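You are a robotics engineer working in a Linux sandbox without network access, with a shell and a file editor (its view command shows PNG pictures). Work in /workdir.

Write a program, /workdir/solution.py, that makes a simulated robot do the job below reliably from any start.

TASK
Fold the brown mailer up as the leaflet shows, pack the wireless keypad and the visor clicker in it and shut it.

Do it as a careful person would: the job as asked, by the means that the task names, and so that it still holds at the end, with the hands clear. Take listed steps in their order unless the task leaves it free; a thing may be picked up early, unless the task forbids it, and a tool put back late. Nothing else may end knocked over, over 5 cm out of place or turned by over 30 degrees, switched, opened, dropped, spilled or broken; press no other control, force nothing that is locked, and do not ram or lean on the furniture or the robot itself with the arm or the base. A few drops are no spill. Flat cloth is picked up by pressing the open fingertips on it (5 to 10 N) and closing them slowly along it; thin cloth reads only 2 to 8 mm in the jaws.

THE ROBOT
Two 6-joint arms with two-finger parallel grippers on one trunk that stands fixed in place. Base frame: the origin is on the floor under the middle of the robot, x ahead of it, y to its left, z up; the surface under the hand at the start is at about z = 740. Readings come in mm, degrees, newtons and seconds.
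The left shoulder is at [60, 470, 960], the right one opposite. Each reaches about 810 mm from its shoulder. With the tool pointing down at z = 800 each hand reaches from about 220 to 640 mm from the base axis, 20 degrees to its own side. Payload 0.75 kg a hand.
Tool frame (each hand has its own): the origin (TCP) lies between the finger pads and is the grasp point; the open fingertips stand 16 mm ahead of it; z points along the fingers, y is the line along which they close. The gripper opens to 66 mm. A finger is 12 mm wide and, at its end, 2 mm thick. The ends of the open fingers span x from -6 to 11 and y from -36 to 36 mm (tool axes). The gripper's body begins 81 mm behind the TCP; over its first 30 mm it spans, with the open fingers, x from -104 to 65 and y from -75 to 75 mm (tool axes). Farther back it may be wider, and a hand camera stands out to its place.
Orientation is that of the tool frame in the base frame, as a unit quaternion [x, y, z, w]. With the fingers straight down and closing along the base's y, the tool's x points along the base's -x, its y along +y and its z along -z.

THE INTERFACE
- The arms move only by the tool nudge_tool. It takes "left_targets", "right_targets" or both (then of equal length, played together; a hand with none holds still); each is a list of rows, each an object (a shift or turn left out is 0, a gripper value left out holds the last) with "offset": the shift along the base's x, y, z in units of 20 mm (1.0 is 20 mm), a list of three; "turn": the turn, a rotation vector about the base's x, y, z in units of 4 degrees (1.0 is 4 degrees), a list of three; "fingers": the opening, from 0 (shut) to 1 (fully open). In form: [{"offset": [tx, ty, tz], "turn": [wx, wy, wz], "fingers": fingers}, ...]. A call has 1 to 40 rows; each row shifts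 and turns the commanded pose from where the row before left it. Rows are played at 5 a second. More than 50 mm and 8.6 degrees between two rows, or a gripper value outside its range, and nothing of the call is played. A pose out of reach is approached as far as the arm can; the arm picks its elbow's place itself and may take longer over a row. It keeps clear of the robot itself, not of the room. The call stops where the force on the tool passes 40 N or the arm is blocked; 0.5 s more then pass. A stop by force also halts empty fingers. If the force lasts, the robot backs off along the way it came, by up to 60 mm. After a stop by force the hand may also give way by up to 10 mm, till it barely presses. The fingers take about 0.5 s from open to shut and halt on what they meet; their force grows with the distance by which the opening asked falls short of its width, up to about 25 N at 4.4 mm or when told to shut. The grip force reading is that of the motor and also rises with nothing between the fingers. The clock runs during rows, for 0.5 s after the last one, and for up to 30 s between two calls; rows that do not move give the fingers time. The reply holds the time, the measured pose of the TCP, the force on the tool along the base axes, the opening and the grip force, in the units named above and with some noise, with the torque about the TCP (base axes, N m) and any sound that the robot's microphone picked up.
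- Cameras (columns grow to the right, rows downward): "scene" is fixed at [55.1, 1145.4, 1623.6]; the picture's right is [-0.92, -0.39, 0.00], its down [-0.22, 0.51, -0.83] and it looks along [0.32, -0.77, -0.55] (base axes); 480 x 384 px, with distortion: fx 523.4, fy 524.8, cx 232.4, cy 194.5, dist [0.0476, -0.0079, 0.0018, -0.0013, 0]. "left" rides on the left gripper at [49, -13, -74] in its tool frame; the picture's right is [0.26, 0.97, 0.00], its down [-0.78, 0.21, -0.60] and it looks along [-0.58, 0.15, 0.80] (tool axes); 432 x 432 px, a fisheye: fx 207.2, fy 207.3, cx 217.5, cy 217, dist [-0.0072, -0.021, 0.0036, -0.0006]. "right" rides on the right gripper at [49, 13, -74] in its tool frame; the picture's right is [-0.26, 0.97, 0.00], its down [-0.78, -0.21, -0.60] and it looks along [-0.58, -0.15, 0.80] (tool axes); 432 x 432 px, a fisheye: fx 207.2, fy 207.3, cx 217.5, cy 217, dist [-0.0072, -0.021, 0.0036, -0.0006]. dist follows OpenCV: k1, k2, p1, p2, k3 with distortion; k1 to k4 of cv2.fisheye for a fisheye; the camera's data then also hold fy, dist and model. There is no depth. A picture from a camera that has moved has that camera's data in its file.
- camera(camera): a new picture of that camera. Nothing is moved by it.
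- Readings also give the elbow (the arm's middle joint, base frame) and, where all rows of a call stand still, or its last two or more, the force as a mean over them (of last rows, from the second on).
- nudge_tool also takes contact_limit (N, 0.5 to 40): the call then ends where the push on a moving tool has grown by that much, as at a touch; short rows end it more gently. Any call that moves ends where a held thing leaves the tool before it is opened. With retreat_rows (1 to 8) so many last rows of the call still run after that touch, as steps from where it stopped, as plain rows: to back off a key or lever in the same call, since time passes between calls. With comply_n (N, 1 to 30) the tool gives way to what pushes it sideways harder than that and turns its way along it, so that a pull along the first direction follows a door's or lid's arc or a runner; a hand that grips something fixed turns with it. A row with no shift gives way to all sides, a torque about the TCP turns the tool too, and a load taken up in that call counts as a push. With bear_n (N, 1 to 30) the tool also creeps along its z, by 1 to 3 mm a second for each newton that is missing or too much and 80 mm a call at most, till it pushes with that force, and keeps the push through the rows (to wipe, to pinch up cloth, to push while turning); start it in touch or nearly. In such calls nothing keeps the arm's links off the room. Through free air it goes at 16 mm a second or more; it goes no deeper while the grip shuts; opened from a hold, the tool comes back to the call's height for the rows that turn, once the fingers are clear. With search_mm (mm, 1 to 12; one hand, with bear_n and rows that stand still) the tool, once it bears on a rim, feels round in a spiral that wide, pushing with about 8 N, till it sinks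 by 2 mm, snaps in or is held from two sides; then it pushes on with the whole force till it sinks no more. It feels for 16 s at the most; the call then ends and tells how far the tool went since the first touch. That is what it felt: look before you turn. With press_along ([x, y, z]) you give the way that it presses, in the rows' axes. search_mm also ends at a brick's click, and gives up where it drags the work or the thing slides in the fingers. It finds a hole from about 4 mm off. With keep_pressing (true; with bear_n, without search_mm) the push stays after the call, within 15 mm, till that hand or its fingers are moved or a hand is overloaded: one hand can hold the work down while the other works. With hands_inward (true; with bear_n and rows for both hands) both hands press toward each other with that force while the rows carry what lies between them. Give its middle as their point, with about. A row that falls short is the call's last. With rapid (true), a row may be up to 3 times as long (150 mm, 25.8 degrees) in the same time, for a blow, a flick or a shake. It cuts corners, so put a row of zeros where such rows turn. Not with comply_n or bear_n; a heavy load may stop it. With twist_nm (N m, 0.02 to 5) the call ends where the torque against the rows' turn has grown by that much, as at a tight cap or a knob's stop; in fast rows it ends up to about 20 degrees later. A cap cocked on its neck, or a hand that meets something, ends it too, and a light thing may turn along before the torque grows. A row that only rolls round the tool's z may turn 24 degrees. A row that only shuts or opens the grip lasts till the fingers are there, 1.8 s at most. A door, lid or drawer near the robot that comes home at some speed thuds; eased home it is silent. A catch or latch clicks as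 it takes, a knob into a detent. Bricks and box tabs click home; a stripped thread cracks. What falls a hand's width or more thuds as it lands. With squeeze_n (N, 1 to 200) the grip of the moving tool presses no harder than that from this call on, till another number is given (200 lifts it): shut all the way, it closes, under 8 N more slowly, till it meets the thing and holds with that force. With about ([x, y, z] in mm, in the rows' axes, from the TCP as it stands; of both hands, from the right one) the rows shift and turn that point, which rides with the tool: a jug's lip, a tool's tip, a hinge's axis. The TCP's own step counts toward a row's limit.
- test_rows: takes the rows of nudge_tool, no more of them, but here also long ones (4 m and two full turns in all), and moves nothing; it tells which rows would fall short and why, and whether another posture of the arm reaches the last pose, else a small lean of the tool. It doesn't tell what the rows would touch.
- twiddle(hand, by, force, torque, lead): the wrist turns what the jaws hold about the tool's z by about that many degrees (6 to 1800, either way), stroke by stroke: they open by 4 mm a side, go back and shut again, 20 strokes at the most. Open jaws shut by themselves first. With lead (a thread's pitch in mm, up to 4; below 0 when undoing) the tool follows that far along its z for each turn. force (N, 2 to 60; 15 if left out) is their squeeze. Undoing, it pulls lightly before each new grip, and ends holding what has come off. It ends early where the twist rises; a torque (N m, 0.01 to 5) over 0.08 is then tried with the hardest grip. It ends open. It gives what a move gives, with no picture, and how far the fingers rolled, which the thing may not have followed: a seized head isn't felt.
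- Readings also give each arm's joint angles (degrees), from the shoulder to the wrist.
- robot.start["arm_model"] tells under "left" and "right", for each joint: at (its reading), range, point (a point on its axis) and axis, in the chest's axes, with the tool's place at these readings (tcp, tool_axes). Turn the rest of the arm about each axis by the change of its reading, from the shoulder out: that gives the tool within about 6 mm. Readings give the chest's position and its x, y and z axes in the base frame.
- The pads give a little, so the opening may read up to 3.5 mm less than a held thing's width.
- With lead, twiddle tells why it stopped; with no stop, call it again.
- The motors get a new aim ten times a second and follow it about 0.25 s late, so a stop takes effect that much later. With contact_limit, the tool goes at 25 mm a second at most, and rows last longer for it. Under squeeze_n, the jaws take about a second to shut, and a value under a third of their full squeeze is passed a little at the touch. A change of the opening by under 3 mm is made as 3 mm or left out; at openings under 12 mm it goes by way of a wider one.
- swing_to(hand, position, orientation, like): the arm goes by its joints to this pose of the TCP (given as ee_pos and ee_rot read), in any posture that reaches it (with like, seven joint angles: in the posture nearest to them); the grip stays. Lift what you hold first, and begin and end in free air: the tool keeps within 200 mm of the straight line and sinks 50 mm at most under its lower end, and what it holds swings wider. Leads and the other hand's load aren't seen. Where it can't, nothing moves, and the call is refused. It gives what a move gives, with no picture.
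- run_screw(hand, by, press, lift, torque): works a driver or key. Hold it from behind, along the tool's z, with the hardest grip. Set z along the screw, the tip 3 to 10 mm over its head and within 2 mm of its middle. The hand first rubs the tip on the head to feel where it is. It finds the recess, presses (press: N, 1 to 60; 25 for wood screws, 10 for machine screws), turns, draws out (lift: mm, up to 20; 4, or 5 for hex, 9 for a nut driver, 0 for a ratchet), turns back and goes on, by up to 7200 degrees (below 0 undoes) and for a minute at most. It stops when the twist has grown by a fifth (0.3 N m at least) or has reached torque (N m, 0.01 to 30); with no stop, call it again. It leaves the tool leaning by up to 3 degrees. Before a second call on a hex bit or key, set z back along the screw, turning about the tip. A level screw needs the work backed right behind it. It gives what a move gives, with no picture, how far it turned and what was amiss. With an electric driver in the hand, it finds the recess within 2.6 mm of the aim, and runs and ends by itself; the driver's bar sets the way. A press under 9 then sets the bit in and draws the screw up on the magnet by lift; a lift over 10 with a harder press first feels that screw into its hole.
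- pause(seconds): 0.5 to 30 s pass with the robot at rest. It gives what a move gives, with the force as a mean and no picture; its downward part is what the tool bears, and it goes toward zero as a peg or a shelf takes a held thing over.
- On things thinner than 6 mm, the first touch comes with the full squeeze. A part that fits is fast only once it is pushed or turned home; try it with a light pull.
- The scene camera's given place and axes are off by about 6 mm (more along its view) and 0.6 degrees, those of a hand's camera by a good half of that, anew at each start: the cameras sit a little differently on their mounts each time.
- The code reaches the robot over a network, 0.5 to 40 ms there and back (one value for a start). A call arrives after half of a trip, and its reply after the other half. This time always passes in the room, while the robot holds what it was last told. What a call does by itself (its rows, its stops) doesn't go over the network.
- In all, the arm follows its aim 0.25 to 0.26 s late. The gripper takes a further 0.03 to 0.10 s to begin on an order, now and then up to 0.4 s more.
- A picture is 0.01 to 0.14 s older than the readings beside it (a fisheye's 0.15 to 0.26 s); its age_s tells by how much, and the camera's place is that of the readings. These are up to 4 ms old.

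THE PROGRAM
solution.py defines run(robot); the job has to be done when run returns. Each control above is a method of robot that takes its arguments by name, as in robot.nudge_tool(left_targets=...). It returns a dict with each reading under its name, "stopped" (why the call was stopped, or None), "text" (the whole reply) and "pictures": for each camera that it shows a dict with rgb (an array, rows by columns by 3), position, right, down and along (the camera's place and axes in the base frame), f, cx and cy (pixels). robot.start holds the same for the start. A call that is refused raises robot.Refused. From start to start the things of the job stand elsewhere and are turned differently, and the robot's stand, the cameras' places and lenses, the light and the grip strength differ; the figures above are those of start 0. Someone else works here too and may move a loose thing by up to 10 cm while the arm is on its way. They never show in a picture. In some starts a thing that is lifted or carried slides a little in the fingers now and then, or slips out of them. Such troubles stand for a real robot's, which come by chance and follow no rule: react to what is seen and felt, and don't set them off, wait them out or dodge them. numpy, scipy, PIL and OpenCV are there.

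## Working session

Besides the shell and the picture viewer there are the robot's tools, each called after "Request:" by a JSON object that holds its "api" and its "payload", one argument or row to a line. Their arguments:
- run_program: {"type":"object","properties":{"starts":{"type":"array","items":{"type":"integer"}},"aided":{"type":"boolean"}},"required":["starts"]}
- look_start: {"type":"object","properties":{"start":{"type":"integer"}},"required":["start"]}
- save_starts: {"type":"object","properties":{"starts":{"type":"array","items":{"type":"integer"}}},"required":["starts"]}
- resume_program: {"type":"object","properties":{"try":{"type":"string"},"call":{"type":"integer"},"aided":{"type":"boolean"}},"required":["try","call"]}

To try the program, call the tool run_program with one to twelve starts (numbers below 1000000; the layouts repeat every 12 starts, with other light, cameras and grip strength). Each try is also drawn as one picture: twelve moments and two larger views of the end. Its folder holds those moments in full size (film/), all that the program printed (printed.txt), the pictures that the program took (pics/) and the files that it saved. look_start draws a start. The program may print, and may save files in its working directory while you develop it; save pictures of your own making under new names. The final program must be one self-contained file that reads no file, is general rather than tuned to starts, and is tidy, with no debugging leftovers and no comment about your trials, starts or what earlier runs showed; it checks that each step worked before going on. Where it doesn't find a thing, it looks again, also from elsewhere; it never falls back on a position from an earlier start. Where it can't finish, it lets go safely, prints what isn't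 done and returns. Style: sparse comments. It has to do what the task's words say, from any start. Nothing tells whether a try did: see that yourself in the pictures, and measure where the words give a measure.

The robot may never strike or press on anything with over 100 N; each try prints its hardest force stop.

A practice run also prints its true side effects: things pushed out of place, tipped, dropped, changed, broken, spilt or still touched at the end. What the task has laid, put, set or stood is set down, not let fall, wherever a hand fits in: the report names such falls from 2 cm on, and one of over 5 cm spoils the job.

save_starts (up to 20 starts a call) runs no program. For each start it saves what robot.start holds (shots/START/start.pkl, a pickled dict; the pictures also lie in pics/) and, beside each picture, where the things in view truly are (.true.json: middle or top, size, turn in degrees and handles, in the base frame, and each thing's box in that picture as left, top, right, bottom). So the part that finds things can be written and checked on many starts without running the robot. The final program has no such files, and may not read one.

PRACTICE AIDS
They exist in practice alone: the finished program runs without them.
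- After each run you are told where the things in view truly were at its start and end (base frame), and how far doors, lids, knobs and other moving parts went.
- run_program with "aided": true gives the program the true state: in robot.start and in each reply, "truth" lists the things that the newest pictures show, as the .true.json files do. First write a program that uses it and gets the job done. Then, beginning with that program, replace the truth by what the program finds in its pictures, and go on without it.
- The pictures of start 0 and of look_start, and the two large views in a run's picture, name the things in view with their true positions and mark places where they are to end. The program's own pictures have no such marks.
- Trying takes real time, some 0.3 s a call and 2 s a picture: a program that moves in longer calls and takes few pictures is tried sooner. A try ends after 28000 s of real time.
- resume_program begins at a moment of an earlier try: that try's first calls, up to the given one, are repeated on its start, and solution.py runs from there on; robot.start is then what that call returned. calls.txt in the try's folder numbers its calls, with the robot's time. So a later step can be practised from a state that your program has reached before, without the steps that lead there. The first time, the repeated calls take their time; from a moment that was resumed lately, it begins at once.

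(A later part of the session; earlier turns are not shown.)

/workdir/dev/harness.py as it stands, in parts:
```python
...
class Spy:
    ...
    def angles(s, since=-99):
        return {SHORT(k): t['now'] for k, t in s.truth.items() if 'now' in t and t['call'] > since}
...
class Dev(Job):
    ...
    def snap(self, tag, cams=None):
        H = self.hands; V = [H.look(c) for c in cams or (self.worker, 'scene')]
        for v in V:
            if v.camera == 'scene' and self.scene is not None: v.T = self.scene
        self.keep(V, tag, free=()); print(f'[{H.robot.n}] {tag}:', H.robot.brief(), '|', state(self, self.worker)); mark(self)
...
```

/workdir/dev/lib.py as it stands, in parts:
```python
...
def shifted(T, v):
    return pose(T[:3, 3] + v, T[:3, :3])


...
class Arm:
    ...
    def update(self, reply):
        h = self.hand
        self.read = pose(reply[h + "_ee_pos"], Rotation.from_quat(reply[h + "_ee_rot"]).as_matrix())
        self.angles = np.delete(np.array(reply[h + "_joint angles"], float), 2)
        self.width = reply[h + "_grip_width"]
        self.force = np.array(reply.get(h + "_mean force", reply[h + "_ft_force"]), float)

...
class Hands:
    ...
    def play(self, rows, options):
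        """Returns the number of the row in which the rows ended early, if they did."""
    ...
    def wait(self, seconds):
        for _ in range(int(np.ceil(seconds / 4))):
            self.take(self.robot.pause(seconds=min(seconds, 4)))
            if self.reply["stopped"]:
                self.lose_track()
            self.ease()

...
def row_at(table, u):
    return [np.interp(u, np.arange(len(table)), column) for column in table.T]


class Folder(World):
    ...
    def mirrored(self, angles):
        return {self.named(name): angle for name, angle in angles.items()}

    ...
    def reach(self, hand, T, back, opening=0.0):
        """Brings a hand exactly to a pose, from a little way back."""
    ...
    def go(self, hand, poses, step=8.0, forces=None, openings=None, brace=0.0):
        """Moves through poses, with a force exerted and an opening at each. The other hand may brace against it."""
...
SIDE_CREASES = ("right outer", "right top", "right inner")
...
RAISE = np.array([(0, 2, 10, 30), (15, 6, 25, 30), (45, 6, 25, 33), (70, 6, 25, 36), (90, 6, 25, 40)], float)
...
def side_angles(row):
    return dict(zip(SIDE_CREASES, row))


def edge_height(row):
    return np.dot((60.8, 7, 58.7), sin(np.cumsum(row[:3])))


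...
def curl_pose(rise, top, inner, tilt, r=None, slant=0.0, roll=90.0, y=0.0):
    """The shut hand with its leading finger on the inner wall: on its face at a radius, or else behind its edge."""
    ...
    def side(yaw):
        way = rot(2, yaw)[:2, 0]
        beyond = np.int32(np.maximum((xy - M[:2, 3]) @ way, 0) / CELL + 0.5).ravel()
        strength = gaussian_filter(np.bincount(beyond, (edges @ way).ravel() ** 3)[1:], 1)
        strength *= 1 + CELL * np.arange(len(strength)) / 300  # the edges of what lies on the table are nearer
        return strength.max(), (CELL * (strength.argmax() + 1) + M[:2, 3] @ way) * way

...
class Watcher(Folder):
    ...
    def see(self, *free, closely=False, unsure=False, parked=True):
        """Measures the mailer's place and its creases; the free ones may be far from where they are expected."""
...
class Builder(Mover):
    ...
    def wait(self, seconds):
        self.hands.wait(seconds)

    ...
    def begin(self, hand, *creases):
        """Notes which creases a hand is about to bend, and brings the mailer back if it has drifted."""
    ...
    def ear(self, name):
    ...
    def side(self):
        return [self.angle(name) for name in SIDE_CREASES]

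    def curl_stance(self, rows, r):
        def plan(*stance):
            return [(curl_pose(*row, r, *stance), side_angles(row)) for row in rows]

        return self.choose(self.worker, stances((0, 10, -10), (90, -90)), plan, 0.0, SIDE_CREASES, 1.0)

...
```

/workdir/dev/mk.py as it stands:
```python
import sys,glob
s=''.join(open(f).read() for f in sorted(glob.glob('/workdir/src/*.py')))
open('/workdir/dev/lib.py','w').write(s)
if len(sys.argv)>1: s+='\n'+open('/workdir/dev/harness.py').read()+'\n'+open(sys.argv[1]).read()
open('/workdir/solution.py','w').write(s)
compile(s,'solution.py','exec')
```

```bash
cd /workdir; cat > dev/e19.py <<'E'
class X(Dev):
    def raise_side(self):
        hand = self.worker
        table = RAISE + (0, np.clip(sum(self.side[1:]) - 10, 0, 35), 0, 0)
        first = np.interp(edge_height(self.side), [edge_height(row) for row in table[:3]], (0, 1, 2))
        rows = [row_at(table, u) for u in np.linspace(first + 0.2, 4, 16)]
        stance = self.curl_stance(rows[::5], None)
        T = curl_pose(*self.side, 30, None, *stance)
        self.reach(hand, shifted(T, (9, 0, -2)), (12, 0, 30))
        self.go(hand, [T], 6); self.snap('r0', ('right',))
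        for i in range(0, 16, 2):
            self.go(hand, [curl_pose(*row, None, *stance) for row in rows[i:i+2]], 6); self.snap(f'r {np.round(rows[i+1])}', ('right',))
        poses = [curl_pose(*row_at(table, u), None, *stance) for u in np.linspace(4, 1.7, 8)]
        self.go(hand, poses + [shifted(poses[-1], (25, 0, 0))])
        self.angles.update(self.mirrored(side_angles((48, 4, 15))))
        self.see(*SIDE_CREASES, closely=True)
def run(robot):
    t = robot.start['time']
    R,H,W=begin(robot,'/workdir/runs/090_start119/m/620.pkl',cls=X)
    W.raise_side()
    W.angles['left back ear']=72.
    W.ear('right back ear')
    W.raise_side()
E
python3 dev/mk.py dev/e19.py
```

```text
(no output)
```

Request:
{"api": "resume_program", "payload": {
  "try": "090_start119",
  "call": 620,
  "aided": true
}}

```text
start 119: the program ran to its end; ended at 1228 s after 79 calls; force stops 0; side effects: wj mailer is still touched; picture: runs/092_start119/film.png
truly, at the start (base frame, mm): brown mailer middle [240.0, 119.0, 741.0], turned -88.0 degrees; wireless keypad middle [450.0, -162.0, 749.0], turned 43.0 degrees; brown mailer inside top [244.0, 119.0, 743.0], turned -88.0 degrees; visor clicker middle [347.0, 335.0, 748.0], turned 41.0 degrees; mailer leaflet middle [554.0, 415.0, 873.0], turned -90.0 degrees; brown mailer right back ear middle [330.0, 13.0, 741.0], turned to 0.0 degrees (shut 90.0, open 0.0); brown mailer right inner wall middle [247.0, -67.0, 742.0], turned to 0.0 degrees (shut 90.0, open 0.0); brown mailer right lid wing middle [417.0, 27.0, 742.0], turned to 0.0 degrees (shut 90.0, open 0.0); brown mailer right wall top middle [246.0, -33.0, 742.0], turned to -0.0 degrees (shut 90.0, open 0.0); brown mailer left inner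 wall middle [233.0, 305.0, 742.0], turned to 0.0 degrees (shut 90.0, open 0.0); brown mailer left back ear middle [321.0, 232.0, 742.0], turned to 0.0 degrees (shut 90.0, open 0.0); brown mailer right outer wall middle [245.0, 0.0, 742.0], turned to 0.0 degrees (shut 90.0, open 0.0); brown mailer left lid wing middle [409.0, 225.0, 742.0], turned to 0.0 degrees (shut 90.0, open 0.0); brown mailer left wall top middle [234.0, 272.0, 742.0], turned to -0.0 degrees (shut 90.0, open 0.0); brown mailer left outer wall middle [235.0, 238.0, 742.0], turned to 0.0 degrees (shut 90.0, open 0.0); brown mailer back wall middle [327.0, 123.0, 741.0], turned to 0.0 degrees (shut 90.0, open 0.0)
truly, at the end (base frame, mm): brown mailer middle [380.0, -43.0, 741.0], turned -91.0 degrees; brown mailer inside top [384.0, -43.0, 743.0], turned -91.0 degrees; visor clicker middle [347.0, 335.0, 748.0], turned 41.0 degrees; brown mailer front wall middle [323.0, -42.0, 772.0], turned to 88.9 degrees (shut 90.0, open 0.0); brown mailer right inner wall middle [379.0, -124.0, 773.0], turned to 90.5 degrees (shut 90.0, open 0.0); brown mailer right outer wall middle [379.0, -132.0, 772.0], turned to 89.5 degrees (shut 90.0, open 0.0); brown mailer back wall middle [437.0, -44.0, 772.0], turned to 88.1 degrees (shut 90.0, open 0.0); brown mailer right wall top middle [379.0, -128.0, 803.0], turned to 88.8 degrees (shut 90.0, open 0.0); brown mailer right back ear middle [411.0, -129.0, 771.0], turned to 89.5 degrees (shut 90.0, open 0.0); brown mailer left front ear middle [348.0, 44.0, 771.0], turned to 84.8 degrees (shut 90.0, open 0.0); brown mailer left back ear middle [413.0, 42.0, 771.0], turned to 88.0 degrees (shut 90.0, open 0.0); brown mailer lid middle [439.0, -44.0, 857.0],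 turned to 0.7 degrees (shut 90.0, open 0.0); brown mailer right lid wing middle [439.0, -143.0, 858.0], turned to -0.8 degrees (shut 90.0, open 0.0); brown mailer left outer wall middle [381.0, 75.0, 747.0], turned to 10.6 degrees (shut 90.0, open 0.0); brown mailer left lid wing middle [439.0, 56.0, 858.0], turned to 2.8 degrees (shut 90.0, open 0.0); brown mailer left wall top middle [381.0, 108.0, 755.0], turned to 29.8 degrees (shut 90.0, open 0.0)
truly, parts that move: brown mailer right back ear turns from 90 (shut) to 0 (open) degrees: 0 at the start, 0 to 89.5 on the way, 89.5 at the end; brown mailer right inner wall turns from 90 (shut) to 0 (open) degrees: 0 at the start, 0 to 90.5 on the way, 90.5 at the end; brown mailer right lid wing turns from 90 (shut) to 0 (open) degrees: 0 at the start, -0.9 to 0 on the way, -0.8 at the end; brown mailer right wall top turns from 90 (shut) to 0 (open) degrees: -0 at the start, -0 to 88.8 on the way, 88.8 at the end; brown mailer left inner wall turns from 90 (shut) to 0 (open) degrees: 0 at the start, 0 to 10.1 on the way, 1.5 at the end; brown mailer left back ear turns from 90 (shut) to 0 (open) degrees: 0 at the start, 0 to 148 on the way, 88 at the end; brown mailer right outer wall turns from 90 (shut) to 0 (open) degrees: 0 at the start, 0 to 89.5 on the way, 89.5 at the end; brown mailer left lid wing turns from 90 (shut) to 0 (open) degrees: 0 at the start, 0 to 2.8 on the way, 2.8 at the end
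```

```bash
cd /workdir; cat runs/092_start119/log.txt | cut -c1-220
```

```text
/workdir/runs/092_start119
[627] r0: box=380,-43,-91 back=88 front=89 Lbe=71 Lfe=85 Linner=3 Lwing=2 Louter=4 Ltop=30 Rbe=90 Rfe=90 Rinner=90 Rwing=-1 Router=90 Rtop=89 | l tip [202.8   0.1  27.6] aim [202.1  -0.   28.2] F [ 5.3 -6.6  2.8] w 0.0
[629] r [11. 21. 21. 30.]: Linner=4 Louter=12 Ltop=37 | l tip [188.6  -0.4  47.7] aim [187.9  -0.   47.4] F [ 1.9 -0.5 -4.8] w 0.0
[631] r [22. 22. 25. 31.]: Linner=7 Louter=16 Ltop=47 | l tip [172.3  -1.   65.8] aim [171.3  -0.   66.3] F [ 2.1 -0.4 -4.7] w 0.0
[633] r [36. 22. 25. 32.]: back=87 Lbe=72 Linner=10 Louter=19 Ltop=59 | l tip [152.2  -1.7  83.2] aim [150.5  -0.   83.8] F [ 3.  -0.9 -5.3] w 0.0
[635] r [49. 22. 25. 33.]: Linner=2 Louter=7 Ltop=29 | l tip [130.7  -1.7  94.7] aim [129.9  -0.   95.3] F [ 6.  -5.7  1.8] w 0.0
[637] r [60. 22. 25. 35.]: back=88 | l tip [110.   -1.3 101.6] aim [110.   -0.  101.3] F [ 5.6 -5.9  0.8] w 0.0
[639] r [71. 22. 25. 36.]:  | l tip [ 90.2  -1.3 103.6] aim [ 90.   -0.  103.2] F [ 5.2 -5.6  1.4] w 0.0
[641] r [81. 22. 25. 38.]:  | l tip [ 72.7  -0.3 102.8] aim [ 73.4  -0.  101.8] F [ 4.  -3.8  2.8] w 0.0
[643] r [90. 22. 25. 40.]:  | l tip [57.6 -1.1 98.1] aim [57.3 -0.  97.8] F [ 6.2 -5.   1.7] w 0.0
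[652] raise_side:  | saw Louter=9 Ltop=12 Linner=15 0.65 OFF Lbe=87/72 Ltop=12/29 
  choose left (-8, 0, 0) -5.3
[666] ear: Lbe=88 Lwing=3 lid=1 | saw Lbe=87 Lfe=85 back=88 0.64 OFF Ltop=12/29 
[674] r0: Louter=6 Ltop=30 | l tip [202.2  -0.5  31. ] aim [200.4  -0.   31.8] F [ 6.1 -5.4  1.7] w 0.0
[676] r [12. 23. 22. 30.]: Linner=5 Louter=11 Ltop=41 | l tip [185.9  -0.6  50.8] aim [184.9  -0.   50.4] F [ 2.8 -2.2 -4. ] w 0.0
[678] r [23. 23. 25. 31.]: Linner=6 Louter=20 Ltop=45 | l tip [169.6  -1.2  68. ] aim [167.9  -0.   68.9] F [ 0.7 -0.4 -5. ] w 0.0
[680] r [37. 23. 25. 32.]: Linner=8 Louter=27 Ltop=52 | l tip [149.7  -0.8  84.5] aim [147.6  -0.   85.3] F [ 1.9 -1.1 -5.4] w 0.0
[682] r [49. 23. 25. 34.]: Linner=10 Louter=35 Ltop=59 | l tip [129.5  -0.   94.4] aim [127.4  -0.   95.8] F [ 6.4 -5.3  1.2] w 0.0
[684] r [61. 23. 25. 35.]: Linner=2 Louter=11 Ltop=30 | l tip [109.7  -2.2 100.3] aim [107.8  -0.  101.2] F [ 5.7 -5.5  1.6] w 0.0
[686] r [72. 23. 25. 36.]:  | l tip [ 88.9  -0.4 102.3] aim [ 88.3  -0.  102.7] F [ 3.1 -3.3  1.5] w 0.0
[688] r [81. 23. 25. 38.]:  | l tip [73.3 -0.9 99.9] aim [ 72.1  -0.  101.1] F [ 5.7 -5.4  3. ] w 0.0
[690] r [90. 23. 25. 40.]:  | l tip [57.8 -0.6 96.1] aim [56.4 -0.  97. ] F [ 5.9 -5.   1.5] w 0.0
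[699] raise_side:  | saw Louter=13 Ltop=12 Linner=15 0.67 OFF Ltop=12/30 
```

```bash
cd /workdir; cat > dev/e19.py <<'E'
class X(Dev):
    def raise_side(self):
        hand = self.worker
        table = RAISE + np.outer((0.4, 0.8, 1, 1, 1), (0, np.clip(2.5 * (sum(self.side[1:]) - 12), 0, 42), 0, 0))
        first = np.interp(edge_height(self.side), [edge_height(row) for row in table[:3]], (0, 1, 2))
        rows = [row_at(table, u) for u in np.linspace(first + 0.2, 4, 16)]
        stance = self.curl_stance(rows[::5], None)
        T = curl_pose(*self.side, 30, None, *stance)
        self.reach(hand, shifted(T, (9, 0, -2)), (12, 0, 30))
        self.go(hand, [T], 6); self.snap('r0', ('right',))
        for i in range(0, 16, 2):
            self.go(hand, [curl_pose(*row, None, *stance) for row in rows[i:i+2]], 6); self.snap(f'r {np.round(rows[i+1])}', ('right',))
        self.wait(4)
        poses = [curl_pose(*row_at(table, u), None, *stance) for u in np.linspace(4, 1.7, 8)]
        self.go(hand, poses + [shifted(poses[-1], (25, 0, 0))])
        self.angles.update(self.mirrored(side_angles((48, 4, 15))))
        self.see(*SIDE_CREASES, closely=True)
def run(robot):
    t = robot.start['time']
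    R,H,W=begin(robot,'/workdir/runs/090_start119/m/620.pkl',cls=X)
    W.raise_side()
    play(W,7,7)
E
python3 dev/mk.py dev/e19.py
```

```text
(no output)
```

Request:
{"api": "resume_program", "payload": {
  "try": "090_start119",
  "call": 620,
  "aided": true
}}

```text
start 119: the program ran to its end; ended at 2306 s after 854 calls; force stops 0; side effects: wj mailer is still touched; picture: runs/093_start119/film.png
truly, at the start (base frame, mm): brown mailer middle [240.0, 119.0, 741.0], turned -88.0 degrees; wireless keypad middle [450.0, -162.0, 749.0], turned 43.0 degrees; brown mailer inside top [244.0, 119.0, 743.0], turned -88.0 degrees; visor clicker middle [347.0, 335.0, 748.0], turned 41.0 degrees; mailer leaflet middle [554.0, 415.0, 873.0], turned -90.0 degrees; brown mailer right back ear middle [330.0, 13.0, 741.0], turned to 0.0 degrees (shut 90.0, open 0.0); brown mailer right inner wall middle [247.0, -67.0, 742.0], turned to 0.0 degrees (shut 90.0, open 0.0); brown mailer right lid wing middle [417.0, 27.0, 742.0], turned to 0.0 degrees (shut 90.0, open 0.0); brown mailer right wall top middle [246.0, -33.0, 742.0], turned to -0.0 degrees (shut 90.0, open 0.0); brown mailer left inner wall middle [233.0, 305.0, 742.0], turned to 0.0 degrees (shut 90.0, open 0.0); brown mailer left back ear middle [321.0, 232.0, 742.0], turned to 0.0 degrees (shut 90.0, open 0.0); brown mailer right outer wall middle [245.0, 0.0, 742.0], turned to 0.0 degrees (shut 90.0, open 0.0); brown mailer left lid wing middle [409.0, 225.0, 742.0], turned to 0.0 degrees (shut 90.0, open 0.0); brown mailer left wall top middle [234.0, 272.0, 742.0], turned to -0.0 degrees (shut 90.0, open 0.0); brown mailer left outer wall middle [235.0, 238.0, 742.0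], turned to 0.0 degrees (shut 90.0, open 0.0); brown mailer back wall middle [327.0, 123.0, 741.0], turned to 0.0 degrees (shut 90.0, open 0.0)
truly, at the end (base frame, mm): brown mailer middle [384.0, -37.0, 741.0], turned -91.0 degrees; brown mailer inside top [388.0, -37.0, 743.0], turned -91.0 degrees; visor clicker middle [347.0, 335.0, 748.0], turned 41.0 degrees; brown mailer front wall middle [328.0, -36.0, 772.0], turned to 89.8 degrees (shut 90.0, open 0.0); brown mailer right inner wall middle [383.0, -118.0, 773.0], turned to 90.5 degrees (shut 90.0, open 0.0); brown mailer right outer wall middle [383.0, -125.0, 772.0], turned to 89.5 degrees (shut 90.0, open 0.0); brown mailer back wall middle [441.0, -38.0, 772.0], turned to 89.1 degrees (shut 90.0, open 0.0); brown mailer right wall top middle [383.0, -122.0, 803.0], turned to 88.9 degrees (shut 90.0, open 0.0); brown mailer right back ear middle [415.0, -122.0, 771.0], turned to 89.5 degrees (shut 90.0, open 0.0); brown mailer left front ear middle [354.0, 51.0, 771.0], turned to 84.2 degrees (shut 90.0, open 0.0); brown mailer left back ear middle [417.0, 48.0, 771.0], turned to 88.6 degrees (shut 90.0, open 0.0); brown mailer lid middle [443.0, -38.0, 857.0], turned to 0.1 degrees (shut 90.0, open 0.0); brown mailer right lid wing middle [441.0, -137.0, 858.0], turned to -0.4 degrees (shut 90.0, open 0.0); brown mailer left outer wall middle [386.0, 82.0, 745.0], turned to 6.9 degrees (shut 90.0, open 0.0); brown mailer left lid wing middle [443.0, 62.0, 858.0], turned to 2.8 degrees (shut 90.0, open 0.0); brown mailer left wall top middle [386.0, 114.0, 752.0], turned to 44.6 degrees (shut 90.0, open 0.0)
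truly, parts that move: brown mailer right back ear turns from 90 (shut) to 0 (open) degrees: 0 at the start, 0 to 89.5 on the way, 89.5 at the end; brown mailer right inner wall turns from 90 (shut) to 0 (open) degrees: 0 at the start, 0 to 90.5 on the way, 90.5 at the end; brown mailer right lid wing turns from 90 (shut) to 0 (open) degrees: 0 at the start, -0.9 to 0 on the way, -0.4 at the end; brown mailer right wall top turns from 90 (shut) to 0 (open) degrees: -0 at the start, -0 to 88.9 on the way, 88.9 at the end; brown mailer left inner wall turns from 90 (shut) to 0 (open) degrees: 0 at the start, 0 to 11.8 on the way, 2 at the end; brown mailer left back ear turns from 90 (shut) to 0 (open) degrees: 0 at the start, 0 to 149.8 on the way, 88.6 at the end; brown mailer right outer wall turns from 90 (shut) to 0 (open) degrees: 0 at the start, 0 to 89.5 on the way, 89.5 at the end; brown mailer left lid wing turns from 90 (shut) to 0 (open) degrees: 0 at the start, 0 to 2.8 on the way, 2.8 at the end
FAILED step 7 roll the left side wall in at call 1474 t 2305
```

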